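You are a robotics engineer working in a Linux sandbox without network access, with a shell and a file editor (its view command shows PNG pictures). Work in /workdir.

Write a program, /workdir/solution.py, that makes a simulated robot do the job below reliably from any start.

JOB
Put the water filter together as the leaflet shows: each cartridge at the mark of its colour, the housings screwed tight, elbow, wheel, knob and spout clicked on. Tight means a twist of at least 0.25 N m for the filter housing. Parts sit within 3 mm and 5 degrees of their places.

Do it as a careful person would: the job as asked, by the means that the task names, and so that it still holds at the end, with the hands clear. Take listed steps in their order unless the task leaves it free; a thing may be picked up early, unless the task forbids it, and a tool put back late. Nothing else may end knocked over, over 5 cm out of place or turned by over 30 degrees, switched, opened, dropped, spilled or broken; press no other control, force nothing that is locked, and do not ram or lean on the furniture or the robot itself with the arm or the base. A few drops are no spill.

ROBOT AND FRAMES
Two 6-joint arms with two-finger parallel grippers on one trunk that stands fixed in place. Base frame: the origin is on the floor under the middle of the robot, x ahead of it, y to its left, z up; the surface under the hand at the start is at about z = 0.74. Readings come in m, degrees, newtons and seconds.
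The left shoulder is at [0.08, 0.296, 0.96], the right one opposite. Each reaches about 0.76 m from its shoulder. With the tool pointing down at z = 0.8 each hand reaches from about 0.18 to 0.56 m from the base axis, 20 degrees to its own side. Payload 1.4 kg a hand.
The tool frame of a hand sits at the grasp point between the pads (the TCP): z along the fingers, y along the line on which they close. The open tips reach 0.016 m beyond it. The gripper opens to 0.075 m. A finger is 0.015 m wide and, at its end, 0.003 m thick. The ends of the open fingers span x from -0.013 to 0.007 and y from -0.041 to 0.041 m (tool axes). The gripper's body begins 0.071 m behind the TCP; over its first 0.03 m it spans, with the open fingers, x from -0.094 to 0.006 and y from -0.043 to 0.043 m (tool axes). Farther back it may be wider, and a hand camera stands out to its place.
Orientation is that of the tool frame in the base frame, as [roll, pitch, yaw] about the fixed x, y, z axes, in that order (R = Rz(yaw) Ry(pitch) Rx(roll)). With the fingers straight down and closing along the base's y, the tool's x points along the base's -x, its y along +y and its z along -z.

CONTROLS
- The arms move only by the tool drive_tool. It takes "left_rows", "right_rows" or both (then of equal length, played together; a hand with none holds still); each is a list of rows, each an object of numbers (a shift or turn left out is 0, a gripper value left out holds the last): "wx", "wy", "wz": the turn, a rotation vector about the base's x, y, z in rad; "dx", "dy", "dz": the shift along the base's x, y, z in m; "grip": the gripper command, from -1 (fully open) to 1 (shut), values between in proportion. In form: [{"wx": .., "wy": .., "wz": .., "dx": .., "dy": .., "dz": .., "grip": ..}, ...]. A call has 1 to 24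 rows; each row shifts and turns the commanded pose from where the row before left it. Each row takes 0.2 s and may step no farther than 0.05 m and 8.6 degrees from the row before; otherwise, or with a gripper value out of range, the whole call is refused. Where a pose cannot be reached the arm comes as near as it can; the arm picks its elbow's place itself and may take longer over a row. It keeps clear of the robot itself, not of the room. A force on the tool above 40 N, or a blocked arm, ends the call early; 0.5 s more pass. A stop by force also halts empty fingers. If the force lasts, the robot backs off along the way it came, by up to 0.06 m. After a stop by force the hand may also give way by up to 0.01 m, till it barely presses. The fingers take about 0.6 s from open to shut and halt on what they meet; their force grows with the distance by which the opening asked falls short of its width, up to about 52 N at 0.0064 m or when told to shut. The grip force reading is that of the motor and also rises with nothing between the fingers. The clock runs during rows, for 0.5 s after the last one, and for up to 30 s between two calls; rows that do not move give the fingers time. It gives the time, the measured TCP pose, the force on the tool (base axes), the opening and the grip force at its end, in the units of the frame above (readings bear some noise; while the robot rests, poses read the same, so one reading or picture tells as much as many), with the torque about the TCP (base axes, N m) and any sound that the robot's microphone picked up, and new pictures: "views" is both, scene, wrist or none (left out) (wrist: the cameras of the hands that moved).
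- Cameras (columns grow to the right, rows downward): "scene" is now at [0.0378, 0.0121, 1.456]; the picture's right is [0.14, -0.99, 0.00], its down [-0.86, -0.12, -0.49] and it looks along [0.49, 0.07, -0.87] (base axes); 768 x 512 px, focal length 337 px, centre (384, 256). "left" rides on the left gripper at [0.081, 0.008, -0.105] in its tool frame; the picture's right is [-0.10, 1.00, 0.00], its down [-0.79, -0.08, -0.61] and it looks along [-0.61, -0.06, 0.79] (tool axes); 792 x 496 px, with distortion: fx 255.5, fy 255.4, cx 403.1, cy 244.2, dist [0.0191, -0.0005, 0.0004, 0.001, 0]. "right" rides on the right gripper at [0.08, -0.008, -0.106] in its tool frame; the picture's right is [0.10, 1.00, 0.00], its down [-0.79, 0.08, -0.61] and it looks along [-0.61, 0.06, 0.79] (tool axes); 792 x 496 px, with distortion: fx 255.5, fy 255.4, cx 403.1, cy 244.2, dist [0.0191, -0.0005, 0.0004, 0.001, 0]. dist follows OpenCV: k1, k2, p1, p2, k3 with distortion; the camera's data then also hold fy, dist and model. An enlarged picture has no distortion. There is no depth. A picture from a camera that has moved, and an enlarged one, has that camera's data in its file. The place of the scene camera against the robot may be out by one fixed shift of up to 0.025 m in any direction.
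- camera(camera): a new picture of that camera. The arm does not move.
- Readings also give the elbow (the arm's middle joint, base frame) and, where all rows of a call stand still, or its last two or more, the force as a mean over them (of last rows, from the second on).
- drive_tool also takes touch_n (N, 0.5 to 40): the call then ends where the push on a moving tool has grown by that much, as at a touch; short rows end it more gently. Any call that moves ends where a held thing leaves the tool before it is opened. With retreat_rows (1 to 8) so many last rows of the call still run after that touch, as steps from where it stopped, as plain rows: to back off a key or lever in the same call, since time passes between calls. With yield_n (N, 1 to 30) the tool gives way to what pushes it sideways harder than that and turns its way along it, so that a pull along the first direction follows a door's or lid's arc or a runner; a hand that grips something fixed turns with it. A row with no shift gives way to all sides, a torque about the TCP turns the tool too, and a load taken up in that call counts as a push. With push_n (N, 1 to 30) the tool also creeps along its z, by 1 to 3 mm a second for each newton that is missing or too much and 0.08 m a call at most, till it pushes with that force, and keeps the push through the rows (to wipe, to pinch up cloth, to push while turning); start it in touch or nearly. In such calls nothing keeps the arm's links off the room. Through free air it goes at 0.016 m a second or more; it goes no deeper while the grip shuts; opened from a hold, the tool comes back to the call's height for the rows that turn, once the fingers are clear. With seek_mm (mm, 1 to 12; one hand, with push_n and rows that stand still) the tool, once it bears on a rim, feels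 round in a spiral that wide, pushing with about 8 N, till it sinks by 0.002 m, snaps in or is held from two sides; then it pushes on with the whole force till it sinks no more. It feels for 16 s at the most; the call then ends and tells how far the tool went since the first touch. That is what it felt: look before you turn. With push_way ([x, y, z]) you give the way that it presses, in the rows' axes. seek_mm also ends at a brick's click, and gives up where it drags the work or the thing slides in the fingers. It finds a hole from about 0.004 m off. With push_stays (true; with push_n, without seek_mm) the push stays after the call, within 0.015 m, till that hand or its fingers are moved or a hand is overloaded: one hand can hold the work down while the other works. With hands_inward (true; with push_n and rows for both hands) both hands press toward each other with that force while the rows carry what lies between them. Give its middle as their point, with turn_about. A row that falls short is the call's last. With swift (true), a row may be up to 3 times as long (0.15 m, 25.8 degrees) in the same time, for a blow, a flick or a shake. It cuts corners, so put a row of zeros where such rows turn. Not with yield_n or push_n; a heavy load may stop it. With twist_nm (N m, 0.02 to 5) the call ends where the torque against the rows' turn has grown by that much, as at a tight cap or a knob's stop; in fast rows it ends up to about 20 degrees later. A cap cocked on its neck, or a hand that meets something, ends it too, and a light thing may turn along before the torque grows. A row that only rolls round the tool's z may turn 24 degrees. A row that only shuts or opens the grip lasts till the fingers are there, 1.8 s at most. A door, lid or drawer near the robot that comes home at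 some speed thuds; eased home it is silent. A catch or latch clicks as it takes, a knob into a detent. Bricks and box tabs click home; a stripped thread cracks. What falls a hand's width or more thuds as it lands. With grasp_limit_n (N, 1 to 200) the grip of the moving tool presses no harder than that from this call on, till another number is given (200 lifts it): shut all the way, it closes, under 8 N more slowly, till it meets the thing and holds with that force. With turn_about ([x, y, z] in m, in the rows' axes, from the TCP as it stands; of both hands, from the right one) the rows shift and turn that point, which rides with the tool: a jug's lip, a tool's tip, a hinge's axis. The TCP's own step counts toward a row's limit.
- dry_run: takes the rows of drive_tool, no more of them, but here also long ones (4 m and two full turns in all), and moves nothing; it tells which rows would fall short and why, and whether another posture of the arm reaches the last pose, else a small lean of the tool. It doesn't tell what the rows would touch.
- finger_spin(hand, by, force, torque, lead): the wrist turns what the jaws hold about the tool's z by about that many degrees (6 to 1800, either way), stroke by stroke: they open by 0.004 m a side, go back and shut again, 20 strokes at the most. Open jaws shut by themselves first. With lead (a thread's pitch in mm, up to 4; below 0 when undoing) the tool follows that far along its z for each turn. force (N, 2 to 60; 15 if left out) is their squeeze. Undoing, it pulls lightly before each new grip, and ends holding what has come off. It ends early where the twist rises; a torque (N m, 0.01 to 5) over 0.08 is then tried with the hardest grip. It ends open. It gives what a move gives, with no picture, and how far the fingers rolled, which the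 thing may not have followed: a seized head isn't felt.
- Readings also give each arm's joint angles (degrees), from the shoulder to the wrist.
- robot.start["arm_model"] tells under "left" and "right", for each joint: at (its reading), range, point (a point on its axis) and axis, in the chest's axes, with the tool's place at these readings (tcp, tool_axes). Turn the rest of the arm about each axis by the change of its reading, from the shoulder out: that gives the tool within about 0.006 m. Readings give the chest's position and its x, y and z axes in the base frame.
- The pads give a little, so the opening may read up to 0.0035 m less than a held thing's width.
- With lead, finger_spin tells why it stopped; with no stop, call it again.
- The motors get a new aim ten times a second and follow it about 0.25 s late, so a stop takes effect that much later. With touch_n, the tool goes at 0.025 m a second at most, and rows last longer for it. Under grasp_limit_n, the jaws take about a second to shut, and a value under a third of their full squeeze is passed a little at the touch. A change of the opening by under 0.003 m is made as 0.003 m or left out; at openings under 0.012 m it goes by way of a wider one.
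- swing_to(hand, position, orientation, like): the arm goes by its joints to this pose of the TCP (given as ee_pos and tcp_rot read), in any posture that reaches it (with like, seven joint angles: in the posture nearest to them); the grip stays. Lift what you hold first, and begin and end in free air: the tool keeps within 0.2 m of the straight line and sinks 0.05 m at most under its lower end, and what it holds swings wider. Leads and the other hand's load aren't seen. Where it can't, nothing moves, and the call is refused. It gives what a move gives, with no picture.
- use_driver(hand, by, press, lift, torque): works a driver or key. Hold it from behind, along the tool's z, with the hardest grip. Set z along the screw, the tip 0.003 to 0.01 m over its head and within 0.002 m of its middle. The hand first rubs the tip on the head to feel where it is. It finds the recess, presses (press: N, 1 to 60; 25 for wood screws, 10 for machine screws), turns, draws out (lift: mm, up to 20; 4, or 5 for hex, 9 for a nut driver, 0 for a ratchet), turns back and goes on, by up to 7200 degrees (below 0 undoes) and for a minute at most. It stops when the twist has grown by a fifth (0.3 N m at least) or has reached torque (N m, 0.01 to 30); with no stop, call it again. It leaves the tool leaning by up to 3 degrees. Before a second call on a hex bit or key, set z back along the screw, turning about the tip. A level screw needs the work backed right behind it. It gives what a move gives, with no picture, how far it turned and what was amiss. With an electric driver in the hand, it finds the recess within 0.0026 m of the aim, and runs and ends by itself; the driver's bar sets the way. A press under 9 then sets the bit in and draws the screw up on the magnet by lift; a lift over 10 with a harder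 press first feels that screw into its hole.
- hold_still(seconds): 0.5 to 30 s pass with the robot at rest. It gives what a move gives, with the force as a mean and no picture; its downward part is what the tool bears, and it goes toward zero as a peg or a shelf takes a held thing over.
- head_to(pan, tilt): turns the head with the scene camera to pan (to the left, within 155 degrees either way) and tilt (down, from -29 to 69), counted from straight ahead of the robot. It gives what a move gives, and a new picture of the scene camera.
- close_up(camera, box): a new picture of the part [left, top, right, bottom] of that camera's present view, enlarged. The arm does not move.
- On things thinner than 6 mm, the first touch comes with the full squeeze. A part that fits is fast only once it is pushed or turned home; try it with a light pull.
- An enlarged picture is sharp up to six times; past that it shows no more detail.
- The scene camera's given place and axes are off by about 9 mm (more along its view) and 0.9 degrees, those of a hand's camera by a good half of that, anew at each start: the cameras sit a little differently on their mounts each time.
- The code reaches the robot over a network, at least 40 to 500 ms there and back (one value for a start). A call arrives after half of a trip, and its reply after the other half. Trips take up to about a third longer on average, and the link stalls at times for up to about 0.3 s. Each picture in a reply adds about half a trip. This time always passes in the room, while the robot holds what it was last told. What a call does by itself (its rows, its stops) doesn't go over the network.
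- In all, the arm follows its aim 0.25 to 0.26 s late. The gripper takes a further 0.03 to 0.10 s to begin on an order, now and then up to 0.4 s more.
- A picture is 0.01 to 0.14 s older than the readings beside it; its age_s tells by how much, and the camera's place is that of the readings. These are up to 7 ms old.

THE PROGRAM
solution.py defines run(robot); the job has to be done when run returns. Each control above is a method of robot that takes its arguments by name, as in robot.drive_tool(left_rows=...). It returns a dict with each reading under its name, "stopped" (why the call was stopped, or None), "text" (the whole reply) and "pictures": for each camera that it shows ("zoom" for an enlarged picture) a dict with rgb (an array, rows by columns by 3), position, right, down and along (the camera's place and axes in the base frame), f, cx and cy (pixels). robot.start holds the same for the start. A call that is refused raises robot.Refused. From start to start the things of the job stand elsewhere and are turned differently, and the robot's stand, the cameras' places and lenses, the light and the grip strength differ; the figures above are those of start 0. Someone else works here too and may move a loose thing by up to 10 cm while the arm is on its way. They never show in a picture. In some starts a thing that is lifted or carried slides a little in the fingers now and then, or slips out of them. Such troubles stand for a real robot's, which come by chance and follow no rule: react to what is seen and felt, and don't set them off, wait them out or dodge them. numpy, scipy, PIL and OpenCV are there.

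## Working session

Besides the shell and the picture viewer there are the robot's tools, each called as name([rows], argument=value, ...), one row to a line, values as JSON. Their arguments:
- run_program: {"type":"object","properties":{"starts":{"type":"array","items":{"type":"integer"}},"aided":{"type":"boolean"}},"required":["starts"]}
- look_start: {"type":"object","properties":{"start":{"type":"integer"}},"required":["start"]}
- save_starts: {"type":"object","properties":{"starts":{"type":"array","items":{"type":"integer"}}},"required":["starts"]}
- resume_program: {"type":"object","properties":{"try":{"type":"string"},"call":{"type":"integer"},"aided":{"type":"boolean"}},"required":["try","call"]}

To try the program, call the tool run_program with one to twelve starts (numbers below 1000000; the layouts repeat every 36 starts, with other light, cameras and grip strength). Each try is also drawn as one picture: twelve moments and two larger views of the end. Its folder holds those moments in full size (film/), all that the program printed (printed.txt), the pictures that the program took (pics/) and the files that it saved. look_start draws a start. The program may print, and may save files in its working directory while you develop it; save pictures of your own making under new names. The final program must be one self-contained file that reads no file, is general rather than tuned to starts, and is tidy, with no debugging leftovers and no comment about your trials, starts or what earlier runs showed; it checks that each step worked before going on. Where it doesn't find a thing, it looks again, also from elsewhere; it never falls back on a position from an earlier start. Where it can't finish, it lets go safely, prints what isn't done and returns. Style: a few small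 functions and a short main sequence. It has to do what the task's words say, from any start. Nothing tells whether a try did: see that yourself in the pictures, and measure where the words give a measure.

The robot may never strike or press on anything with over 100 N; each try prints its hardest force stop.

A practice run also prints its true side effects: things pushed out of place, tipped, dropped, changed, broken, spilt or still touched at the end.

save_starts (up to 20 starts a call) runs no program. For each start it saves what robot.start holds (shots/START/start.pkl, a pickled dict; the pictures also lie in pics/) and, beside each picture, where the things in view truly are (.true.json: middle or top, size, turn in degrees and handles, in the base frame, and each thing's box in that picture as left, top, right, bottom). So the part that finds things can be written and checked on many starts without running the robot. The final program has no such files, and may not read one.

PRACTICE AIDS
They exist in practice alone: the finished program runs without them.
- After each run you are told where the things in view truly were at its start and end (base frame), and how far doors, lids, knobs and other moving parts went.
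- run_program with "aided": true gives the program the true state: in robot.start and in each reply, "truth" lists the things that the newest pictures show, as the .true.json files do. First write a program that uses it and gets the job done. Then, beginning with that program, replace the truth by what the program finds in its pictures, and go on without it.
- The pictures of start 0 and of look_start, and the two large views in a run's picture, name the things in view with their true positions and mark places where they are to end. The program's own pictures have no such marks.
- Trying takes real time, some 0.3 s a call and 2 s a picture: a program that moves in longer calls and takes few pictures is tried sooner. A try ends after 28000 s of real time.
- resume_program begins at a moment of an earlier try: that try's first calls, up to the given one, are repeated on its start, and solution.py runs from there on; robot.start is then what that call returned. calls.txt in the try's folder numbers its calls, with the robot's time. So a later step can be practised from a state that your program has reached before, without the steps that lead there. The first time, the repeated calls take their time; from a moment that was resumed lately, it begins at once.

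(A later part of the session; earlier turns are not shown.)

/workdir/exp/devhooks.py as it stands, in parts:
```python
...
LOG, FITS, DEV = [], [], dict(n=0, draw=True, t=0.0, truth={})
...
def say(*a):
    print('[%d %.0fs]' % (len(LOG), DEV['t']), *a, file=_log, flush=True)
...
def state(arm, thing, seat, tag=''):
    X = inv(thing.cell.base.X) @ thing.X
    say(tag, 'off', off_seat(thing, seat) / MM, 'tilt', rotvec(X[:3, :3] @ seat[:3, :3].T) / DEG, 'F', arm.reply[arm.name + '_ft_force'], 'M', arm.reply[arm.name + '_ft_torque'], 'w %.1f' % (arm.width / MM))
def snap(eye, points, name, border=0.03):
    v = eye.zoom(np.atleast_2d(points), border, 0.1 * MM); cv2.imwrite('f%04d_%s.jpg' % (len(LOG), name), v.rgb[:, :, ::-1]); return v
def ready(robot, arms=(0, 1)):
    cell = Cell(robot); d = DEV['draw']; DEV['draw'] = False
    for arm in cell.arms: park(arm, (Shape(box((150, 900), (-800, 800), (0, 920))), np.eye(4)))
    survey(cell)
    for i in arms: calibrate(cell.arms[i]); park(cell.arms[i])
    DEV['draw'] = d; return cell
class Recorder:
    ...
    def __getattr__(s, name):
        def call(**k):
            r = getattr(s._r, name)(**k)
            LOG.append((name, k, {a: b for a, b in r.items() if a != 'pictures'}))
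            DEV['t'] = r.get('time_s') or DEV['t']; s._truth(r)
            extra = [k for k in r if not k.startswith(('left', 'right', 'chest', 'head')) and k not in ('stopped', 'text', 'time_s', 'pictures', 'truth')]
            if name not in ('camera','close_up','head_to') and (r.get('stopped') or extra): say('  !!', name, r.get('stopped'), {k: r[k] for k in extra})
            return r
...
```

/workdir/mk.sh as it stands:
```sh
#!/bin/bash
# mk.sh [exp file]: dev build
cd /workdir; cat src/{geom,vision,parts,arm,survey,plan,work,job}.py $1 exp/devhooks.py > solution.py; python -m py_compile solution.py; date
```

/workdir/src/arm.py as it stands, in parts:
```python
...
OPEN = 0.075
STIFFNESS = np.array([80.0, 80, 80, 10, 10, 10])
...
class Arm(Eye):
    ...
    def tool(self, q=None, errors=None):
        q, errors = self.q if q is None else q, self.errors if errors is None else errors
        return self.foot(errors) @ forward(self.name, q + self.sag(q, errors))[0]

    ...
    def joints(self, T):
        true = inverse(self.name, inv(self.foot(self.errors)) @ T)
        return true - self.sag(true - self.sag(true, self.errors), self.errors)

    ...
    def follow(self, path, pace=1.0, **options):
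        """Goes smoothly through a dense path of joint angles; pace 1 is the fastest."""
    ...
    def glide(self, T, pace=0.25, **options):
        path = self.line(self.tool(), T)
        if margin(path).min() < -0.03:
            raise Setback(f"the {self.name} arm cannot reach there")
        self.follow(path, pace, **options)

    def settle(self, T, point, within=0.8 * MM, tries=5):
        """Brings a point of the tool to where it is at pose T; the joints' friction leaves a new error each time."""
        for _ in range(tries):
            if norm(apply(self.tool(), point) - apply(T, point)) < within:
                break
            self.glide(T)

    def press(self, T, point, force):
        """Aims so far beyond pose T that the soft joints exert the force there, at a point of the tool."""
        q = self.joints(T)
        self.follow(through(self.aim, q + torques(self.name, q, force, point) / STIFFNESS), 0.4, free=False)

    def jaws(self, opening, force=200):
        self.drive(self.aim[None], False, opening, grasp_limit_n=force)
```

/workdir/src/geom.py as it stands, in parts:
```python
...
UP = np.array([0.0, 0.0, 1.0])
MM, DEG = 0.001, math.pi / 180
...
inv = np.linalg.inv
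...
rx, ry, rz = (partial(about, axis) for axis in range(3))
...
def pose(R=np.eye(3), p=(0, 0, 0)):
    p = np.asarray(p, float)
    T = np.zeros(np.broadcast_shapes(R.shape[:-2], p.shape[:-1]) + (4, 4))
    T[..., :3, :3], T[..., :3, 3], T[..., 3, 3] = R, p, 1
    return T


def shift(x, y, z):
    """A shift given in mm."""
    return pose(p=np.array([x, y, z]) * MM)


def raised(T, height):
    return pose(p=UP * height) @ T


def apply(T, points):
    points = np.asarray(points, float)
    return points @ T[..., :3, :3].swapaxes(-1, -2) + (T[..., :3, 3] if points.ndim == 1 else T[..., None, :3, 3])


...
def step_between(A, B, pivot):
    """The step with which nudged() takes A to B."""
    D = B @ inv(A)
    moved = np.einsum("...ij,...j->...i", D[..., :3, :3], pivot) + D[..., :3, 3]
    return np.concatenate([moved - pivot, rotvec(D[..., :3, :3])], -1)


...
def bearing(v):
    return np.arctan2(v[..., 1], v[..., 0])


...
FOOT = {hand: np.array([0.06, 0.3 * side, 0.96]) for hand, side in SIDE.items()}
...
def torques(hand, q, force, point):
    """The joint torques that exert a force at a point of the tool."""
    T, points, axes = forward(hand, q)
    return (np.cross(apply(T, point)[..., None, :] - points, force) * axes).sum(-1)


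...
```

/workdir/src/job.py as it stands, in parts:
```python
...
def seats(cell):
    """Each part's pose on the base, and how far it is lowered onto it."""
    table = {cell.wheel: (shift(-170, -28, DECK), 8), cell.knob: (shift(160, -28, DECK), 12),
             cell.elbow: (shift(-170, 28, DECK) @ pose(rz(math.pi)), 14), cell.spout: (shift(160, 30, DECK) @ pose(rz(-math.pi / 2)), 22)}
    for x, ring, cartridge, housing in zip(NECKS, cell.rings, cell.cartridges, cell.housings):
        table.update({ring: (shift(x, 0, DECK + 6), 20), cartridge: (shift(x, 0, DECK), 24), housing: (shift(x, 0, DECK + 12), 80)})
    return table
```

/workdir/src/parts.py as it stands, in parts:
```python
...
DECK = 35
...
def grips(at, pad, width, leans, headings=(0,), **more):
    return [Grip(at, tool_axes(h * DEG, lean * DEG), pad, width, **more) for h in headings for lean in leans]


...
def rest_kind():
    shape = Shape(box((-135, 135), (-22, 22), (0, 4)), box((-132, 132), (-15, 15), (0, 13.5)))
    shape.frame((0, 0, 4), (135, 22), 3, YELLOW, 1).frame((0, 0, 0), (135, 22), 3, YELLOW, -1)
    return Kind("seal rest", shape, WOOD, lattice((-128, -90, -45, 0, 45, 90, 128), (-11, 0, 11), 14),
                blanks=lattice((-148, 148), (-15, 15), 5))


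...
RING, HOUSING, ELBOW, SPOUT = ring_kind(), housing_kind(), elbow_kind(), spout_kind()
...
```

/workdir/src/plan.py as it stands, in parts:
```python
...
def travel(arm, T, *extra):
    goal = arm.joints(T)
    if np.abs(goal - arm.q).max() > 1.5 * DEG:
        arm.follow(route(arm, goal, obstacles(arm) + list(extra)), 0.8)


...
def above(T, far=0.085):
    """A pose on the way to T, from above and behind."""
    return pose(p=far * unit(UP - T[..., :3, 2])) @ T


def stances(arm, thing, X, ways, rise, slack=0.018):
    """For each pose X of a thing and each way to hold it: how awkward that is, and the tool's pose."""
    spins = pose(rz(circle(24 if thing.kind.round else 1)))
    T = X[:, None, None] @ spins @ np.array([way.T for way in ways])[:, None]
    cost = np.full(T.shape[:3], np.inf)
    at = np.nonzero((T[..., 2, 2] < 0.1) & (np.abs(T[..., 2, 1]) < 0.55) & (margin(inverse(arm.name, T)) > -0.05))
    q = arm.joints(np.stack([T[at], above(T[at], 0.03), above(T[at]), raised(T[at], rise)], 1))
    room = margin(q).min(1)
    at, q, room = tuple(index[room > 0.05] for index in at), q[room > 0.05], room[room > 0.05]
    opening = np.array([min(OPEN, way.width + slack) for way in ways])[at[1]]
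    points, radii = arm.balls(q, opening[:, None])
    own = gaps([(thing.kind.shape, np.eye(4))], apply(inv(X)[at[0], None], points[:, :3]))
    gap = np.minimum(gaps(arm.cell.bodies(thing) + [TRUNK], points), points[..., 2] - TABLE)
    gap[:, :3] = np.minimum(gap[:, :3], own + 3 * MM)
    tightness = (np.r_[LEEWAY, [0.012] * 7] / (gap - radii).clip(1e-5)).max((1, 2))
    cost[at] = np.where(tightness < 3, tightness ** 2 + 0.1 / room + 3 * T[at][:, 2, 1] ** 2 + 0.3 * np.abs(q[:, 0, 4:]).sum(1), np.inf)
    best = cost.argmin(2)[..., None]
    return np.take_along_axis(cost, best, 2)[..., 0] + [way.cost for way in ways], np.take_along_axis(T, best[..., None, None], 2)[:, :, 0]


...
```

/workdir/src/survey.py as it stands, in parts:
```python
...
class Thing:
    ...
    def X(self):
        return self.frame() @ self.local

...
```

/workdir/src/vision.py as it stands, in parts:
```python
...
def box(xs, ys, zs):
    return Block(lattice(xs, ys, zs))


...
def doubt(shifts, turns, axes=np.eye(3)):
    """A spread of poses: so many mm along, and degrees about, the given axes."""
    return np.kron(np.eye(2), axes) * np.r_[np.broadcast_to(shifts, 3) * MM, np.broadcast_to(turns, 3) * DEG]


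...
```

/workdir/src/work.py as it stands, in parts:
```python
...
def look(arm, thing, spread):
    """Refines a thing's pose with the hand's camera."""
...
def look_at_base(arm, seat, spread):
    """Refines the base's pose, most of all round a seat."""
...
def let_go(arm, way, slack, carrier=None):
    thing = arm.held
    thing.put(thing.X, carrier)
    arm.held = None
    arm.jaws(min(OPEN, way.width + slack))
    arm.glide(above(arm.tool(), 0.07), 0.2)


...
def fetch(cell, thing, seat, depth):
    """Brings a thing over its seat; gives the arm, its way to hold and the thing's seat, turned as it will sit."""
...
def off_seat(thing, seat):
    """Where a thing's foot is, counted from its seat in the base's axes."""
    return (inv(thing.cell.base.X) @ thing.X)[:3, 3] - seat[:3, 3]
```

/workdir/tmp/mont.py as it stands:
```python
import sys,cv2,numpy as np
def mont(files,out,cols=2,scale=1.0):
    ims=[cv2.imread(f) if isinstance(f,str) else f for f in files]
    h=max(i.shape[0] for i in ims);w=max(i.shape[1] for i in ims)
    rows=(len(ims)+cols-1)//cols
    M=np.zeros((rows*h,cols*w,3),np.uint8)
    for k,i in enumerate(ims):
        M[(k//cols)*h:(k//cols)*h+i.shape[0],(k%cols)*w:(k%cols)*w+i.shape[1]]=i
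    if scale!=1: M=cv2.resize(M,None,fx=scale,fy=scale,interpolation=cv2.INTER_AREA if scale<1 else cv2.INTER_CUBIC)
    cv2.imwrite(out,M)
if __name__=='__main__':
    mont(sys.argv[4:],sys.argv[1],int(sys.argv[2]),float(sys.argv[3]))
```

View /workdir/tmp/m.png

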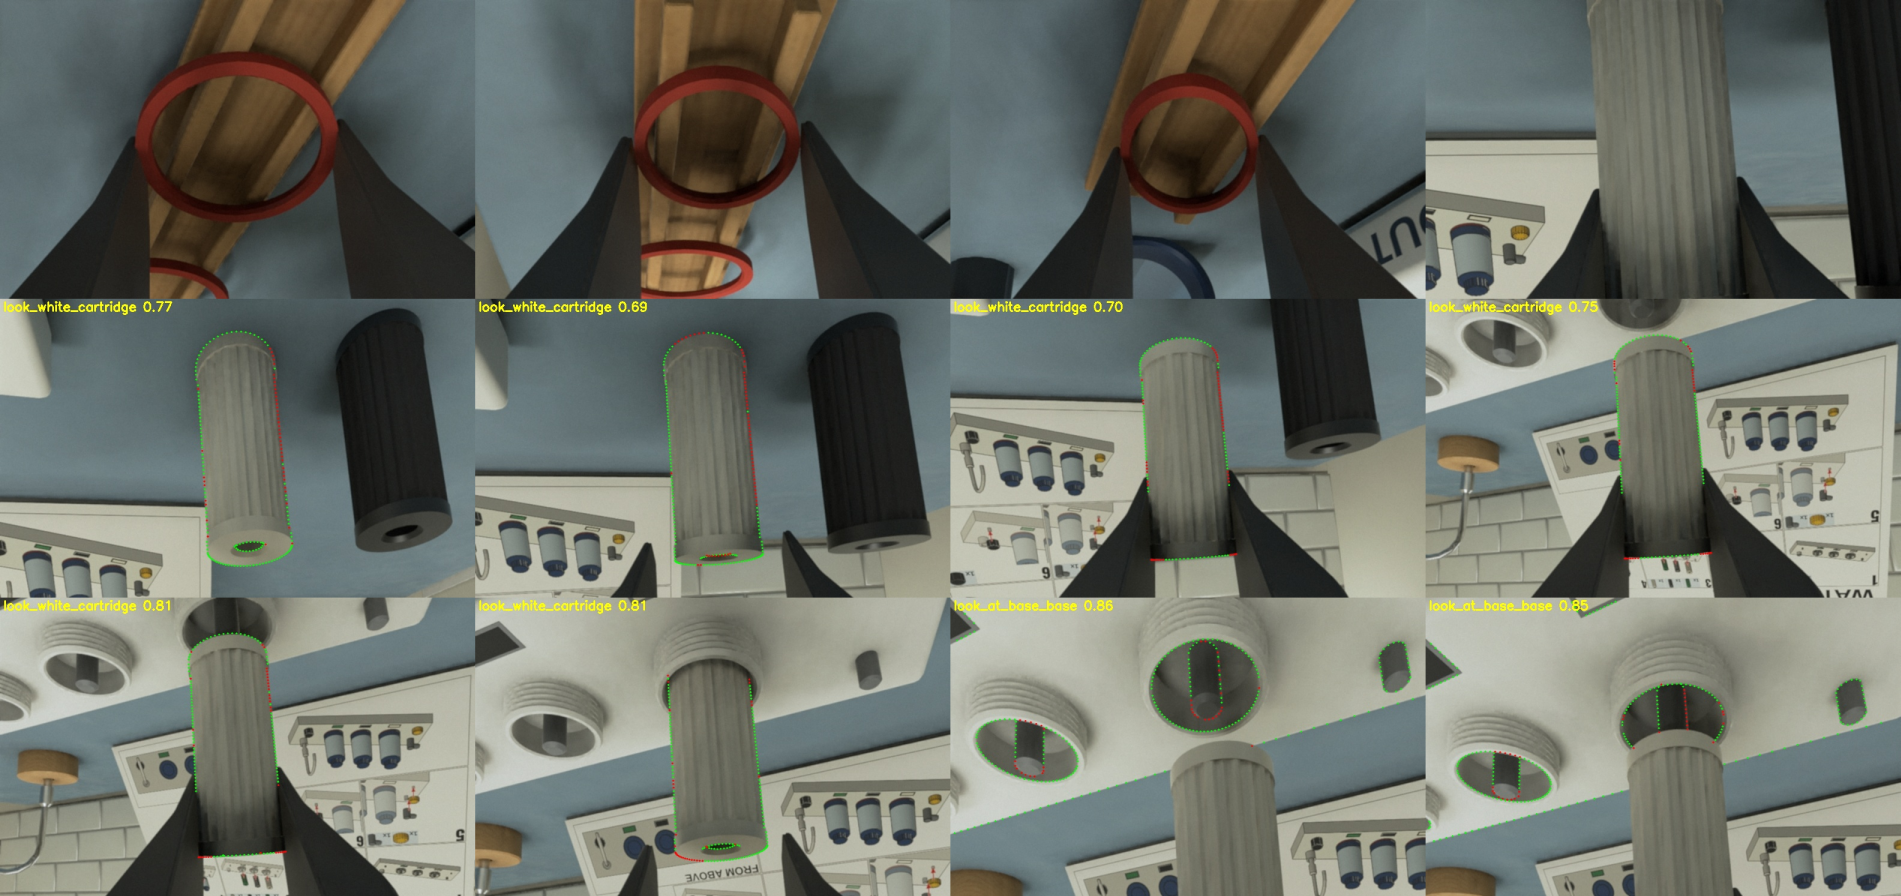

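```bash
cd /workdir && python - <<'E'
s=open('src/parts.py').read()
s=s.replace("box((-132, 132), (-15, 15), (0, 13.5)))","*[box((-135, 135), ys, (0, 13.9)) for ys in ((-15, -9), (9, 15))])")
s=s.replace("(-11, 0, 11), 14)","(-12, 0, 12), 14)")
open('src/parts.py','w').write(s)
s=open('src/plan.py').read()
s=s.replace("def stances(arm, thing, X, ways, rise, slack=0.018):","def stances(arm, thing, X, ways, rise, slack=OPEN):")
s=s.replace("min(OPEN, way.width + slack) for way","min(way.opening, way.width + slack) for way")
open('src/plan.py','w').write(s)
s=open('exp/devhooks.py').read()
s=s.replace("def ready(","def start_no():\n    import os, re\n    say(os.getcwd()); return int(re.findall(r'\\d+', os.getcwd())[-1])\ndef ready(")
s=s.replace("{k: r[k] for k in extra})","{k: r[k] for k in extra if not k.startswith('stopped')})")
open('exp/devhooks.py','w').write(s)
E
cat > exp/e10.py <<'E'
def ringtest(cell):
    S=seats(cell)
    def wall(pad):
        ws=[w for y in (27.4,-27.4) for w in grips((0,y,2),pad,4,range(0,41,10))]
        for w in ws:w.opening=0.013
        return ws
    for ring,ways in zip(cell.rings,(wall((2.5,12.5)),wall((1,9)),grips((0,0,2),(0,6),52,(0,10,20),squeeze=(0.052,200)))):
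      try:
        RING.grips=ways
        seat,depth=shift(*S[ring][0][:2,3]/MM,DECK+16+15.5-ways[0].pad[2]/MM-2+1),4
        arm,way,seat=fetch(cell,ring,seat,depth*MM)
        goal=lambda h: cell.base.X@raised(seat,h*MM)@inv(ring.local)
        pt=ring.local[:3,3]
        arm.glide(goal(3));look_at_base(arm,seat,doubt(1.5,0.4));arm.settle(goal(0),pt);state(arm,ring,seat,'hover')
        snap(arm,ring.middle,'held',0.05)
        let_go(arm,way,0.008,cell.base);ring.local=shift(*seat[:2,3]/MM,DECK)
        look(arm,ring,doubt(2,2))
      except Setback as e: say('SETBACK',e);arm=[a for a in cell.arms if a.held];[let_go(a,RING.grips[0],.01) for a in arm]
def clicktest(cell,c,forces=(0,2,4,7,10,14,18,22,26,30)):
    S=seats(cell)
    seat,depth=S[c];arm,way,seat=fetch(cell,c,seat,depth*MM)
    goal=lambda h: cell.base.X@raised(seat,h*MM)@inv(c.local)
    pt=c.local[:3,3]
    arm.glide(goal(depth+3));look_at_base(arm,seat,doubt(1.5,0.4));look(arm,c,doubt(1,1));arm.settle(goal(depth+3),pt);state(arm,c,seat,'hover')
    for h in (depth-2,depth-6):
        arm.glide(goal(h),0.1);state(arm,c,seat,'down %d'%h)
    for f in forces:
        arm.press(goal(2),pt,-f*UP);state(arm,c,seat,'press %d'%f)
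        if 'click' in arm.reply['text']:say(arm.reply['text']);break
    arm.press(goal(2),pt,0*UP);state(arm,c,seat,'relax');snap(arm,c.middle,'pressed')
    for a in (10,20,30):
        arm.glide(cell.base.X@seat@pose(rz(a*DEG))@inv(c.local),free=False);state(arm,c,seat,'twist %d'%a)
    arm.glide(goal(0),free=False)
    arm.press(goal(0),pt,5*UP);state(arm,c,seat,'pull');arm.press(goal(0),pt,0*UP);state(arm,c,seat,'relax')
    let_go(arm,way,0.01,cell.base);look_at_base(arm,seat,doubt(1.5,0.4));look(arm,c,doubt(2,2));state(arm,c,seat,'end')
def housingtest(cell):
    S=seats(cell);c=cell.housings[2]
    seat,depth=S[c];arm,way,seat=fetch(cell,c,seat,depth*MM);seat=raised(seat,-0.012)
    goal=lambda h: cell.base.X@raised(seat,h*MM)@inv(c.local)
    pt=c.local[:3,3]
    arm.glide(goal(21));look_at_base(arm,seat,doubt(1.5,0.4));look(arm,c,doubt(1,1));arm.settle(goal(20),pt);state(arm,c,seat,'hover')
    for h in (15,10):
        arm.glide(goal(h),0.1,free=h>12);state(arm,c,seat,'down %d'%h)
    arm.press(goal(10),pt,-3*UP);state(arm,c,seat,'press');arm.press(arm.tool(),pt,0*UP);state(arm,c,seat,'relax')
    let_go(arm,way,0.012,cell.base);look_at_base(arm,seat,doubt(1.5,0.4));look(arm,c,doubt(2,2));state(arm,c,seat,'stands')
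    cap=grips((0,0,111),(0,8),37.4,[40])[0];h0=bearing(c.middle-FOOT[arm.name])
    def at(h,z): return pose(rz(h0+h*DEG),apply(cell.base.X,seat[:3,3])+UP*z)@cap.T
    z=off_seat(c,seat)[2];arm.jaws(0.052);travel(arm,above(at(45,z),0.04))
    for k in range(16):
        arm.glide(at(45,z));arm.settle(at(45,z),cap.pad,1.5*MM,2);arm.jaws(0);say('stroke',k,arm.width/MM)
        for h in (15,-15,-45):
            qs=arm.joints(np.array([at(a,z) for a in np.linspace(h+30,h,8)]));qs=qs+torques(arm.name,qs,-3*UP,cap.pad)/STIFFNESS
            arm.follow(qs,0.5,free=False)
            st=step_between(at(h,z),arm.tool(),apply(arm.tool(),cap.pad));say('  h',h,st[:3]/MM,st[3:]/DEG,arm.reply[arm.name+'_ft_force'],arm.reply[arm.name+'_ft_torque'])
            if st[5]>7*DEG:break
        arm.press(arm.tool(),cap.pad,0*UP);arm.jaws(0.052)
        arm.follow(arm.joints(np.array([at(a,z+0.002) for a in np.linspace(h,0,10)])),0.7)
        c.local=raised(seat,z);look_at_base(arm,seat,doubt(1.5,0.5));look(arm,c,doubt(1.5,1.5));state(arm,c,seat,'after');z=off_seat(c,seat)[2];c.local=raised(seat,z)
        if st[5]>7*DEG and h==15:break
        arm.follow(arm.joints(np.array([at(a,z) for a in np.linspace(0,45,10)])),0.7)
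    arm.glide(above(arm.tool(),0.05))
def run(robot):
    n=start_no();DEV['keep']=1
    cell=ready(robot)
    if n==8: ringtest(cell)
    if n==44: housingtest(cell)
    if n==80:
        for c in (cell.wheel,cell.knob): clicktest(cell,c)
E
./mk.sh exp/e10.py
```

```text
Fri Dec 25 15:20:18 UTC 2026
```

run_program(starts=[8,44,80])

```text
start 8: the program ran to its end; ended at 152 s after 76 calls; force stops 0; side effects: none; picture: runs/018_start8/film.png
truly, at the start (base frame, m): filter base middle [0.454, 0.112, 0.769], turned -91.0 degrees; sealing ring middle [0.288, 0.146, 0.756], turned -87.0 degrees; sediment cartridge middle [0.528, 0.389, 0.785], turned 20.0 degrees; sealing ring middle [0.293, 0.056, 0.756], turned -87.0 degrees; carbon cartridge middle [0.51, 0.452, 0.785], turned -101.0 degrees; sealing ring middle [0.299, -0.034, 0.756], turned -87.0 degrees; mineral cartridge middle [0.337, 0.492, 0.785], turned -54.0 degrees; filter housing middle [0.33, -0.175, 0.768], turned -80.0 degrees; filter housing middle [0.343, -0.363, 0.768], turned -125.0 degrees; filter housing middle [0.503, -0.213, 0.768], turned 103.0 degrees; inlet elbow middle [0.4, 0.496, 0.749], turned -6.0 degrees; month wheel middle [0.304, 0.308, 0.746], turned -1.0 degrees; flow knob middle [0.26, -0.175, 0.751], turned 91.0 degrees; swan neck spout middle [0.626, -0.181, 0.829], turned -33.0 degrees; seal rest middle [0.293, 0.056, 0.747], turned -87.0 degrees; spout block middle [0.649, -0.146, 0.757], turned -123.0 degrees
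truly, at the end (base frame, m): filter base middle [0.454, 0.112, 0.769], turned -91.0 degrees; sealing ring middle [0.286, 0.145, 0.756], turned -86.0 degrees; sediment cartridge middle [0.528, 0.389, 0.785], turned 20.0 degrees; sealing ring middle [0.29, 0.055, 0.756], turned -91.0 degrees; carbon cartridge middle [0.51, 0.452, 0.785], turned -101.0 degrees; sealing ring middle [0.298, -0.034, 0.756], turned -86.0 degrees; mineral cartridge middle [0.337, 0.492, 0.785], turned -54.0 degrees; filter housing middle [0.33, -0.175, 0.768], turned -80.0 degrees; filter housing middle [0.343, -0.363, 0.768], turned -125.0 degrees; filter housing middle [0.503, -0.213, 0.768], turned 103.0 degrees; inlet elbow middle [0.4, 0.496, 0.749], turned -6.0 degrees; month wheel middle [0.304, 0.308, 0.746], turned -1.0 degrees; flow knob middle [0.26, -0.175, 0.751], turned 91.0 degrees; swan neck spout middle [0.626, -0.181, 0.829], turned -33.0 degrees; seal rest middle [0.291, 0.056, 0.747], turned -86.0 degrees; spout block middle [0.649, -0.146, 0.757], turned -123.0 degrees

start 44: the program ran to its end; ended at 503 s after 247 calls; force stops 0; side effects: none; picture: runs/018_start44/film.png
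truly, at the start (base frame, m): filter base middle [0.454, 0.112, 0.769], turned -91.0 degrees; sealing ring middle [0.288, 0.146, 0.756], turned -87.0 degrees; sediment cartridge middle [0.528, 0.389, 0.785], turned 20.0 degrees; sealing ring middle [0.293, 0.056, 0.756], turned -87.0 degrees; carbon cartridge middle [0.51, 0.452, 0.785], turned -101.0 degrees; sealing ring middle [0.299, -0.034, 0.756], turned -87.0 degrees; mineral cartridge middle [0.337, 0.492, 0.785], turned -54.0 degrees; filter housing middle [0.33, -0.175, 0.768], turned -80.0 degrees; filter housing middle [0.343, -0.363, 0.768], turned -125.0 degrees; filter housing middle [0.503, -0.213, 0.768], turned 103.0 degrees; inlet elbow middle [0.4, 0.496, 0.749], turned -6.0 degrees; month wheel middle [0.304, 0.308, 0.746], turned -1.0 degrees; flow knob middle [0.26, -0.175, 0.751], turned 91.0 degrees; swan neck spout middle [0.626, -0.181, 0.829], turned -33.0 degrees; seal rest middle [0.293, 0.056, 0.747], turned -87.0 degrees; spout block middle [0.649, -0.146, 0.757], turned -123.0 degrees
truly, at the end (base frame, m): filter base middle [0.454, 0.111, 0.769], turned -91.0 degrees; sealing ring middle [0.288, 0.146, 0.756], turned -87.0 degrees; sediment cartridge middle [0.528, 0.389, 0.785], turned 20.0 degrees; sealing ring middle [0.293, 0.056, 0.756], turned -87.0 degrees; carbon cartridge middle [0.51, 0.452, 0.785], turned -101.0 degrees; sealing ring middle [0.299, -0.034, 0.756], turned -87.0 degrees; mineral cartridge middle [0.337, 0.492, 0.785], turned -54.0 degrees; filter housing middle [0.453, 0.041, 0.839], turned -151.0 degrees; filter housing middle [0.343, -0.363, 0.768], turned -125.0 degrees; filter housing middle [0.503, -0.213, 0.768], turned 103.0 degrees; inlet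 elbow middle [0.4, 0.496, 0.749], turned -6.0 degrees; month wheel middle [0.304, 0.308, 0.746], turned -1.0 degrees; flow knob middle [0.26, -0.175, 0.751], turned 91.0 degrees; swan neck spout middle [0.626, -0.181, 0.829], turned -33.0 degrees; seal rest middle [0.293, 0.056, 0.747], turned -87.0 degrees; spout block middle [0.649, -0.146, 0.757], turned -123.0 degrees
File "solution.py", line 1393, in housingtest
    arm.follow(qs,0.5,free=False)
    ~~~~~~~~~~^^^^^^^^^^^^^^^^^^^
  File "solution.py", line 839, in follow
    self.drive(np.array([np.interp(t, gone, column) for column in path.T]).T, **options)
    ~~~~~~~~~~^^^^^^^^^^^^^^^^^^^^^^^^^^^^^^^^^^^^^^^^^^^^^^^^^^^^^^^^^^^^^^^^^^^^^^^^^^
  File "solution.py", line 826, in drive
    raise Setback(f"the {self.name} arm was stopped: {reply['stopped']}")
<run_path>.Setback: the right arm was stopped: stopped in row 6 (right hand): the held thing left the tool; the commanded pose is now the measured one

start 80: the program ran to its end; ended at 247 s after 152 calls; force stops 0; side effects: none; picture: runs/018_start80/film.png
truly, at the start (base frame, m): filter base middle [0.454, 0.112, 0.769], turned -91.0 degrees; sealing ring middle [0.288, 0.146, 0.756], turned -87.0 degrees; sediment cartridge middle [0.528, 0.389, 0.785], turned 20.0 degrees; sealing ring middle [0.293, 0.056, 0.756], turned -87.0 degrees; carbon cartridge middle [0.51, 0.452, 0.785], turned -101.0 degrees; sealing ring middle [0.299, -0.034, 0.756], turned -87.0 degrees; mineral cartridge middle [0.337, 0.492, 0.785], turned -54.0 degrees; filter housing middle [0.33, -0.175, 0.768], turned -80.0 degrees; filter housing middle [0.343, -0.363, 0.768], turned -125.0 degrees; filter housing middle [0.503, -0.213, 0.768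], turned 103.0 degrees; inlet elbow middle [0.4, 0.496, 0.749], turned -6.0 degrees; month wheel middle [0.304, 0.308, 0.746], turned -1.0 degrees; flow knob middle [0.26, -0.175, 0.751], turned 91.0 degrees; swan neck spout middle [0.626, -0.181, 0.829], turned -33.0 degrees; seal rest middle [0.293, 0.056, 0.747], turned -87.0 degrees; water filter leaflet middle [0.742, 0.184, 0.873], turned -89.0 degrees
truly, at the end (base frame, m): filter base middle [0.454, 0.112, 0.769], turned -91.0 degrees; sealing ring middle [0.288, 0.146, 0.756], turned -87.0 degrees; sediment cartridge middle [0.528, 0.389, 0.785], turned 20.0 degrees; sealing ring middle [0.293, 0.056, 0.756], turned -87.0 degrees; carbon cartridge middle [0.51, 0.452, 0.785], turned -101.0 degrees; sealing ring middle [0.299, -0.034, 0.756], turned -87.0 degrees; mineral cartridge middle [0.337, 0.492, 0.785], turned -54.0 degrees; filter housing middle [0.33, -0.175, 0.768], turned -80.0 degrees; filter housing middle [0.343, -0.363, 0.768], turned -125.0 degrees; filter housing middle [0.503, -0.213, 0.768], turned 103.0 degrees; inlet elbow middle [0.4, 0.496, 0.749], turned -6.0 degrees; month wheel middle [0.429, 0.282, 0.782], turned -1.0 degrees; flow knob middle [0.423, -0.048, 0.786], turned 122.0 degrees; swan neck spout middle [0.626, -0.181, 0.829], turned -33.0 degrees; seal rest middle [0.293, 0.056, 0.747], turned -87.0 degrees; spout block middle [0.649, -0.146, 0.757], turned -123.0 degrees
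```

```bash
cd /workdir && for s in 8 80; do grep -v -e sight -e find runs/018_start$s/log.txt | sed 's/  */ /g' | cut -c1-170 | grep -v -e '^left' -e '^right' -e '^chest' -e '^head'; done
```

```text
[0 0s] /workdir/runs/018_start8
[63 121s] SETBACK the ring is out of reach
[63 121s] SETBACK the ring is out of reach
[63 121s] take ring left h-60 l20
[67 138s] fit look ring share 0.92 n 184 at [285.84 53.68 755.91] step [-1.12 1.09 1.08] [-0.61 0.19 -0.31] sd [0.18 0.26 0.35]
[69 141s] fit look ring share 0.86 n 184 at [285.49 53.97 755.68] step [-0.34 0.29 -0.22] [ 0.03 0.2 -0.02] sd [0.16 0.26 0.28]
[71 144s] gripped ring 52.0 1.0 err [-0.88 -2.35 0.62]
[74 147s] fit look ring share 0.07 n 158 at [280.21 53.6 802.72] step [-1.69 0.1 -0.33] [-0.12 -0.31 -0. ] sd [0.31 0.62 0.61]
[74 147s] SETBACK the ring is not where it was
[76 152s] cpu 26.674820725
[0 0s] /workdir/runs/018_start80
[67 122s] take wheel left h0 l0
[70 128s] fit look wheel share 0.87 n 128 at [290.36 314.05 739.89] step [-1.59 -0.19 -0.25] [ 0.11 -0.06 0.01] sd [0.27 0.16 0.65]
[72 131s] fit look wheel share 0.89 n 114 at [289.98 314.05 739.76] step [-0.38 -0.01 -0.13] [ 0.03 -0.04 -0. ] sd [0.29 0.08 0.53]
[74 135s] gripped wheel 26.5 52.1 err [1.73 0.45 0.28]
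[77 138s] fit look wheel share 0.75 n 81 at [287.3 315.16 786.28] step [-0.33 0.29 -0.87] [0.29 2.48 0.02] sd [0.42 0.12 0.58]
[77 138s] bring True h-1 l2
[79 141s] fit look_at_base base share 0.95 n 193 at [442.77 118.59 739.68] step [-1.59 -0.43 -0.2 ] [0.02 0.11 0.05] sd [0.22 0.1 0.32]
[80 141s] fit look wheel share 0.84 n 81 at [416.89 289.82 809.73] step [ 0.09 -0. -0.08] [0.1 0.95 0. ] sd [0.45 0.12 0.57]
[82 143s] fit look_at_base base share 0.96 n 191 at [444.09 118.89 739.79] step [1.34 0.28 0.21] [ 0.06 -0.15 -0.04] sd [0.24 0.11 0.25]
[83 143s] fit look wheel share 0.85 n 81 at [417.19 288.2 787.28] step [-0.09 -0. 0.06] [0.07 0.07 0. ] sd [0.4 0.12 0.48]
[85 146s] hover off [ 0.42 -0.09 10.37] tilt [ 0. -0.1 -0.08] F [0.8, 0.2, 0.4] M [-0.04, -0.03, 0.01] w 26.5
[86 148s] down 6 off [-0.01 0.46 6.58] tilt [ 0.2 -0.1 0.02] F [-0.5, -1.0, 0.1] M [0.01, 0.05, 0.01] w 26.5
[87 149s] down 2 off [-0.77 -0.2 1.86] tilt [0.09 0.1 0.03] F [-3.8, 0.5, 0.4] M [-0.01, -0.03, 0.03] w 26.5
[88 150s] press 0 off [-0.47 -0.1 1.96] tilt [0.09 0.1 0.03] F [-0.1, -0.2, 0.2] M [0.01, -0.03, 0.01] w 26.5
[89 151s] press 2 off [ 0.03 -0.33 0.75] tilt [-0.01 0.09 -0.07] F [-2.6, -0.5, 1.1] M [-0.01, 0.04, -0.01] w 26.5
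[90 152s] press 4 off [-0.37 -0.24 -0.05] tilt [-0.01 0.09 0.03] F [-2.0, 0.9, 4.5] M [0.01, 0.03, -0.01] w 26.5
[91 153s] press 7 off [-0.47 -0.24 -0.35] tilt [-0.01 0.09 0.03] F [1.0, 0.1, 7.3] M [-0.01, 0.04, 0.02] w 26.5
[92 154s] press 10 off [-0.47 -0.44 -0.96] tilt [-0.01 0.09 0.03] F [1.9, 0.1, 11.4] M [-0.03, -0.01, 0.0] w 26.5
[93 155s] press 14 off [-0.77 -0.58 -1.36] tilt [-0.11 0.09 0.03] F [0.3, 0.3, 12.5] M [-0.01, 0.01, 0.0] w 26.5
[94 156s] !! drive_tool None {'heard': 'snap'}
[94 156s] press 18 off [-1.3 -0.8 -2.57] tilt [-0.11 0.19 0.14] F [1.8, 0.0, 15.7] M [0.0, 0.29, 0.02] w 26.5
[95 157s] press 22 off [-0.1 -0.91 -2.79] tilt [-0.51 0.19 -0.06] F [-0.7, 0.1, 20.4] M [0.08, 0.2, -0.06] w 26.5
[96 158s] press 26 off [-1.91 -0.71 -3.08] tilt [-0.41 0.19 0.04] F [0.2, -0.7, 25.3] M [-0.02, 0.14, 0.01] w 26.5
[97 159s] press 30 off [-1.76 -1.58 -3.49] tilt [-0.6 0.08 0.03] F [-0.4, 0.0, 27.0] M [-0.02, 0.01, 0.03] w 26.5
[98 161s] relax off [ 0.02 0.14 -0.54] tilt [ 0.19 0.1 -0.17] F [5.6, 0.5, -1.0] M [-0.04, 0.26, -0.07] w 26.5
[100 164s] twist 10 off [-1.05 0.33 -0.78] tilt [0.09 0.13 9.24] F [1.1, 0.9, 0.3] M [-0.16, 0.07, -0.03] w 26.5
[101 166s] twist 20 off [-0.12 0.39 -0.71] tilt [ 0.1 -0.04 19.43] F [3.6, 1.1, 0.3] M [-0.13, 0.0, -0.09] w 26.5
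[102 168s] twist 30 off [-1.27 -0.11 -0.83] tilt [ 0. -0.11 29.44] F [0.0, 0.3, -0.6] M [-0.12, -0.12, -0.1] w 26.5
[104 174s] pull off [-0.19 0.4 0.07] tilt [ 0.1 -0.5 0.49] F [5.0, 0.9, -3.6] M [-0.13, 0.08, 0.08] w 26.5
[105 175s] relax off [ 0.14 0.47 -0.95] tilt [-0. -0.31 0.41] F [1.2, 1.3, 0.9] M [-0.23, -0.02, 0.07] w 26.5
[108 179s] fit look_at_base base share 0.95 n 184 at [444.49 119.73 739.97] step [-0.05 0.83 -0.13] [-0.1 0. 0.15] sd [0.21 0.1 0.31]
[109 179s] fit look wheel share 0.77 n 115 at [417.95 289.81 773.46] step [ 0.52 0.15 -0.47] [-0.39 0.94 -0.01] sd [0.37 0.09 0.69]
[109 179s] end off [ 0.03 0.88 -1.42] tilt [-0.95 -0.69 0.41] F [0.1, -0.3, -0.1] M [0.0, -0.02, 0.0] w 37.7
[109 179s] take knob left h-75 l20
[112 187s] fit look knob share 0.70 n 121 at [ 252.9 -172.72 740.82] step [-0.4 -2.38 0.61] [-0.21 -0.25 0.01] sd [0.25 0.49 0.59]
[114 190s] fit look knob share 0.72 n 123 at [ 252.62 -172.58 740.9 ] step [-0.29 0.15 0.08] [ 0.01 -0.04 0. ] sd [0.13 0.48 0.43]
[117 196s] gripped knob 28.9 52.4 err [-0.81 -0.43 0.41]
[120 198s] fit look knob share 0.91 n 96 at [ 251.59 -170.38 784.57] step [0.22 0.26 0.29] [0.07 0.44 0. ] sd [0.14 0.48 0.31]
[120 198s] bring True h-45 l21
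[122 204s] fit look_at_base base share 0.90 n 206 at [445.02 119.23 740.2 ] step [ 0.87 -0.51 0.45] [-0.08 -0.01 0.12] sd [0.19 0.09 0.22]
[123 204s] fit look knob share 0.88 n 95 at [414.44 -40.04 816.78] step [-0.18 0.16 0.13] [ 0.07 0.19 -0. ] sd [0.32 0.38 0.31]
[125 206s] fit look_at_base base share 0.93 n 180 at [445.16 119.34 740.06] step [-0. 0.15 -0.07] [-0.02 0.03 -0.06] sd [0.21 0.09 0.2 ]
[126 206s] fit look knob share 0.84 n 95 at [417.79 -42.33 792.56] step [-0.02 0.06 0.04] [ 0.06 -0.05 0. ] sd [0.31 0.36 0.3 ]
[128 210s] hover off [ 0.28 -0.39 14.76] tilt [-0.11 -0.18 0.13] F [-1.1, 1.6, 0.1] M [0.02, -0.06, 0.07] w 28.9
[129 211s] down 10 off [ 0.34 0.02 10.85] tilt [-0.11 -0.17 0.13] F [-2.6, 1.5, -0.2] M [-0.02, -0.04, 0.04] w 28.9
[130 212s] down 6 off [-0.12 -0.49 6.72] tilt [-0.13 0.23 0.14] F [-0.8, 0.0, -0.8] M [0.01, 0.06, 0.01] w 28.9
[131 213s] press 0 off [ 1.18 -0.94 1.8 ] tilt [-0.06 0.17 -0.36] F [3.1, -1.8, -0.9] M [0.08, 0.03, -0.01] w 28.9
[132 214s] press 2 off [-0.11 -0.33 1.22] tilt [ 0.01 0.1 -0.26] F [2.4, -3.7, 3.4] M [0.02, 0.08, 0.0] w 28.9
[133 215s] press 4 off [-0.62 -0.73 0.31] tilt [-0.26 0.1 -0.33] F [-2.5, 2.2, 3.6] M [0.0, -0.04, 0.01] w 28.9
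[134 216s] press 7 off [-0.08 -1.25 -0.31] tilt [-0.34 0.31 -0.29] F [-2.9, 2.4, 7.2] M [-0.05, -0.05, -0.01] w 28.9
[135 218s] press 10 off [-0.76 -1.28 -0.6 ] tilt [-0.4 0.24 -0.33] F [0.1, 0.3, 10.3] M [0.01, 0.04, -0.01] w 28.9
[136 219s] press 14 off [-1.65 -1.31 -1.4 ] tilt [-0.47 0.17 -0.16] F [-2.3, 2.2, 13.9] M [0.02, -0.06, -0.04] w 28.9
[137 220s] !! drive_tool None {'heard': 'snap'}
[137 220s] press 18 off [-2.29 -1.97 -2.71] tilt [-0.61 0.31 -0.26] F [1.1, -3.6, 17.8] M [0.24, 0.02, 0.03] w 28.9
[138 221s] press 22 off [-3.78 -3.56 -4.42] tilt [-0.83 0.65 -0.42] F [0.6, -1.3, 22.0] M [0.1, 0.08, 0.03] w 28.9
[139 222s] press 26 off [-5.15 -5.26 -5.95] tilt [-1.39 0.93 -0.49] F [-0.7, -0.7, 23.7] M [-0.03, -0.11, 0.01] w 28.9
[140 224s] press 30 off [ -6.6 -7.12 -11.19] tilt [-1.83 1.34 -0.38] F [0.4, -2.1, 28.2] M [0.11, -0.11, -0.03] w 28.9
[141 227s] relax off [-0.31 -0.05 0.02] tilt [-0.05 0.03 -0.4 ] F [-3.3, 2.0, -0.3] M [-0.03, -0.03, 0.05] w 28.9
[143 230s] twist 10 off [-0.21 -0.29 -0.11] tilt [-0.1 -0.11 8.67] F [-0.6, 1.1, 2.1] M [0.08, 0.02, -0.07] w 28.9
[144 232s] twist 20 off [-0.53 -0.09 -0.05] tilt [ 0.1 -0.3 18.37] F [-1.4, 0.9, -0.1] M [0.33, 0.13, -0.1] w 28.9
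[145 234s] twist 30 off [-0.55 -0.23 -0.03] tilt [ 0.06 -0.08 28.55] F [-1.6, -0.7, 0.4] M [0.27, -0.02, -0.07] w 28.9
[147 240s] pull off [0.36 0.03 1.11] tilt [-0.13 0.1 0.4 ] F [-3.4, 2.9, -3.9] M [-0.21, -0.28, 0.08] w 28.9
[148 241s] relax off [ 0.17 -0.43 0.21] tilt [0.01 0.1 0.14] F [-0.2, -2.3, 1.6] M [0.27, 0.07, 0.0] w 28.9
[151 246s] fit look_at_base base share 0.90 n 215 at [444.99 118.79 740.56] step [-0.24 -0.5 0.65] [-0.06 -0.03 -0.02] sd [0.23 0.11 0.25]
[152 246s] fit look knob share 0.63 n 121 at [416.42 -40.72 776.12] step [ 0.35 0.41 -0.14] [0.36 0.19 0. ] sd [0.4 0.42 0.59]
[152 246s] end off [-0.31 -0.12 0.08] tilt [-0.18 0.46 0.14] F [-0.3, -1.1, -1.0] M [0.01, -0.01, -0.01] w 38.8
[152 246s] cpu 24.512296574
```

```bash
cd /workdir && grep -v -e sight -e find runs/018_start44/log.txt | sed 's/  */ /g' | cut -c1-150 | awk 'NR<20 || /stroke|after|!!|h -45/' | sed 's/tilt.*//' | head -70; python tmp/mont.py tmp/m.png 4 0.6 $(ls runs/018_start44/f*housing*.jpg | sed -n '1,8p;12p;16p;20p') runs/018_start8/f*gripped.jpg
```

```text
[0 0s] /workdir/runs/018_start44
[62 126s] take housing right h-79 l-16
[65 133s] fit look housing share 0.87 n 244 at [ 318.81 -114.26 767.94] step [-1.42 1.45 1.01] [-0.03 0. 0.36] sd [0.1 0.1 0.26]
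[67 136s] fit look housing share 0.81 n 233 at [ 318.87 -114.38 768.7 ] step [-0.03 -0.14 0.57] [ 0.18 0.03 -0.1 ] sd [0.11 0.09 0.2 ]
[69 141s] gripped housing 54.1 51.8 err [0.42 0.18 0.39]
[72 144s] fit look housing share 0.83 n 183 at [ 316.49 -115.06 815.77] step [-0.07 -0.31 0.74] [ 0.04 0.01 -0.01] sd [0.12 0.11 0.2 ]
[72 144s] bring True h30 l75
[75 153s] fit look_at_base base share 0.83 n 30 at [450.97 115.21 741.07] step [0.4 0.27 0.85] [ 0.18 -0.04 -0.06] sd [2.15 2.67 2.04]
[76 153s] fit look housing share 0.78 n 181 at [446.59 41.62 886.06] step [-0.02 0.34 -0.01] [ 0.37 -0.26 -0. ] sd [0.22 0.17 0.1 ]
[78 158s] fit look_at_base base share 0.51 n 158 at [450.84 114.21 741.37] step [-0.06 -1.1 0.1 ] [ 0.17 0.21 -0.04] sd [0.51 0.61 0.2 ]
[79 158s] fit look housing share 0.82 n 183 at [450.5 45.06 797.2 ] step [ 0.03 -0.03 -0.03] [ 0.18 -0.09 -0. ] sd [0.22 0.16 0.09]
[84 165s] hover off [ 0.77 -0.26 18.75] 
[85 166s] down 15 off [-0.08 -0.22 16.75] 
[86 168s] down 10 off [-1.26 0.47 12.59] 
[87 169s] press off [-1.64 -0.48 11.4 ] 
[88 170s] relax off [-2.19 0.25 12.96] 
[91 175s] fit look_at_base base share 0.68 n 101 at [450.13 114.91 741.1 ] step [-0.73 0.8 -0.06] [-0.17 -0.18 0.07] sd [0.88 0.99 0.47]
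[92 175s] fit look housing share 0.84 n 196 at [451.5 47.05 788.41] step [ 1.54 -0.01 -0.45] [0.1 0.25 0. ] sd [0.51 0.37 0.17]
[92 175s] stands off [-2.28 1.53 12.51] 
[97 188s] stroke 0 36.4
[100 198s] h -45 [ 0.28 -0.03 -0.62] [0.18 0.22 0.52] [-1.0, -0.8, 2.3] [-0.08, -0.1, 0.04]
[105 204s] after off [-0.42 0.31 10.99] 
[108 212s] stroke 1 36.4
[111 221s] h -45 [0.19 0.29 0.57] [ 0.08 -0.16 0.88] [-1.2, -1.8, 3.3] [-0.14, -0.04, 0.01]
[116 227s] after off [-0.59 0.21 10.33] 
[121 237s] stroke 2 36.0
[124 246s] h -45 [ 0.49 -0.38 1.61] [ 0.3 -0.27 0.77] [1.4, 2.6, 4.7] [-0.4, -0.07, 0.01]
[129 252s] after off [-0.53 0.25 9.63] 
[132 260s] stroke 3 36.4
[135 270s] h -45 [ 0.76 -0.45 1.15] [ 0.06 -0.47 0.79] [-1.3, -1.4, 3.1] [-0.08, -0.1, 0.0]
[140 276s] after off [-0.49 0.34 8.91] 
[143 283s] stroke 4 36.0
[146 293s] h -45 [ 0.54 -0.01 2.16] [-0.01 -0.36 0.82] [1.7, 3.2, 3.5] [-0.16, 0.02, 0.02]
[151 299s] after off [-0.49 0.43 8.25] 
[154 306s] stroke 5 36.0
[157 316s] h -45 [ 0.68 -0.36 1.15] [ 0.09 -0.07 0.57] [-0.2, -0.8, 2.6] [-0.25, -0.1, 0.01]
[162 322s] after off [-0.4 0.3 7.55] 
[165 330s] stroke 6 36.0
[168 339s] h -45 [1.5 0.07 1.29] [ 0.13 -0.47 0.65] [-0.6, -1.4, 2.1] [-0.05, -0.13, -0.01]
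[173 345s] after off [-0.39 0.25 6.88] 
[176 352s] stroke 7 36.0
[179 362s] h -45 [1.38 0.22 1.33] [ 0.04 -0.58 0.49] [-1.1, -1.0, 3.4] [-0.2, -0.1, 0.01]
[184 368s] after off [-0.28 0.18 6.14] 
[187 376s] stroke 8 36.0
[190 385s] h -45 [-0.3 -0.02 1.53] [-0.12 0.25 0.86] [-0.7, -1.2, 3.4] [-0.16, -0.04, 0.07]
[195 391s] after off [-0.32 0.2 5.37] 
[198 398s] stroke 9 36.0
[201 408s] h -45 [ 0.35 -0.34 1.44] [0.1 0.04 0.67] [-1.4, -0.8, 3.2] [-0.1, -0.04, 0.0]
[206 414s] after off [-0.29 0.17 4.6 ] 
[211 424s] stroke 10 36.0
[214 433s] h -45 [ 0.78 -0.18 1.17] [ 0.37 -0.38 0.84] [-3.3, -4.2, 2.8] [-0.08, -0.2, 0.06]
[219 439s] after off [-0.3 0.19 4.04] 
[222 447s] stroke 11 36.0
[225 456s] h -45 [0.76 0.15 1.35] [ 0.12 -0.66 0.96] [-1.2, -1.5, 2.7] [-0.19, -0.09, 0.03]
[230 462s] after off [-0.42 0.16 3.31] 
[233 470s] stroke 12 36.0
[236 480s] h -45 [2.93 1.92 1.56] [-0.37 0.19 3.72] [0.9, -1.7, 1.6] [-0.07, 0.0, 0.72]
[241 485s] after off [-0.44 0.14 2.78] 
[244 494s] stroke 13 36.4
[247 503s] !! drive_tool stopped in row 6 (right hand): the held thing left the tool; the commanded pose is now the measured one {}
```

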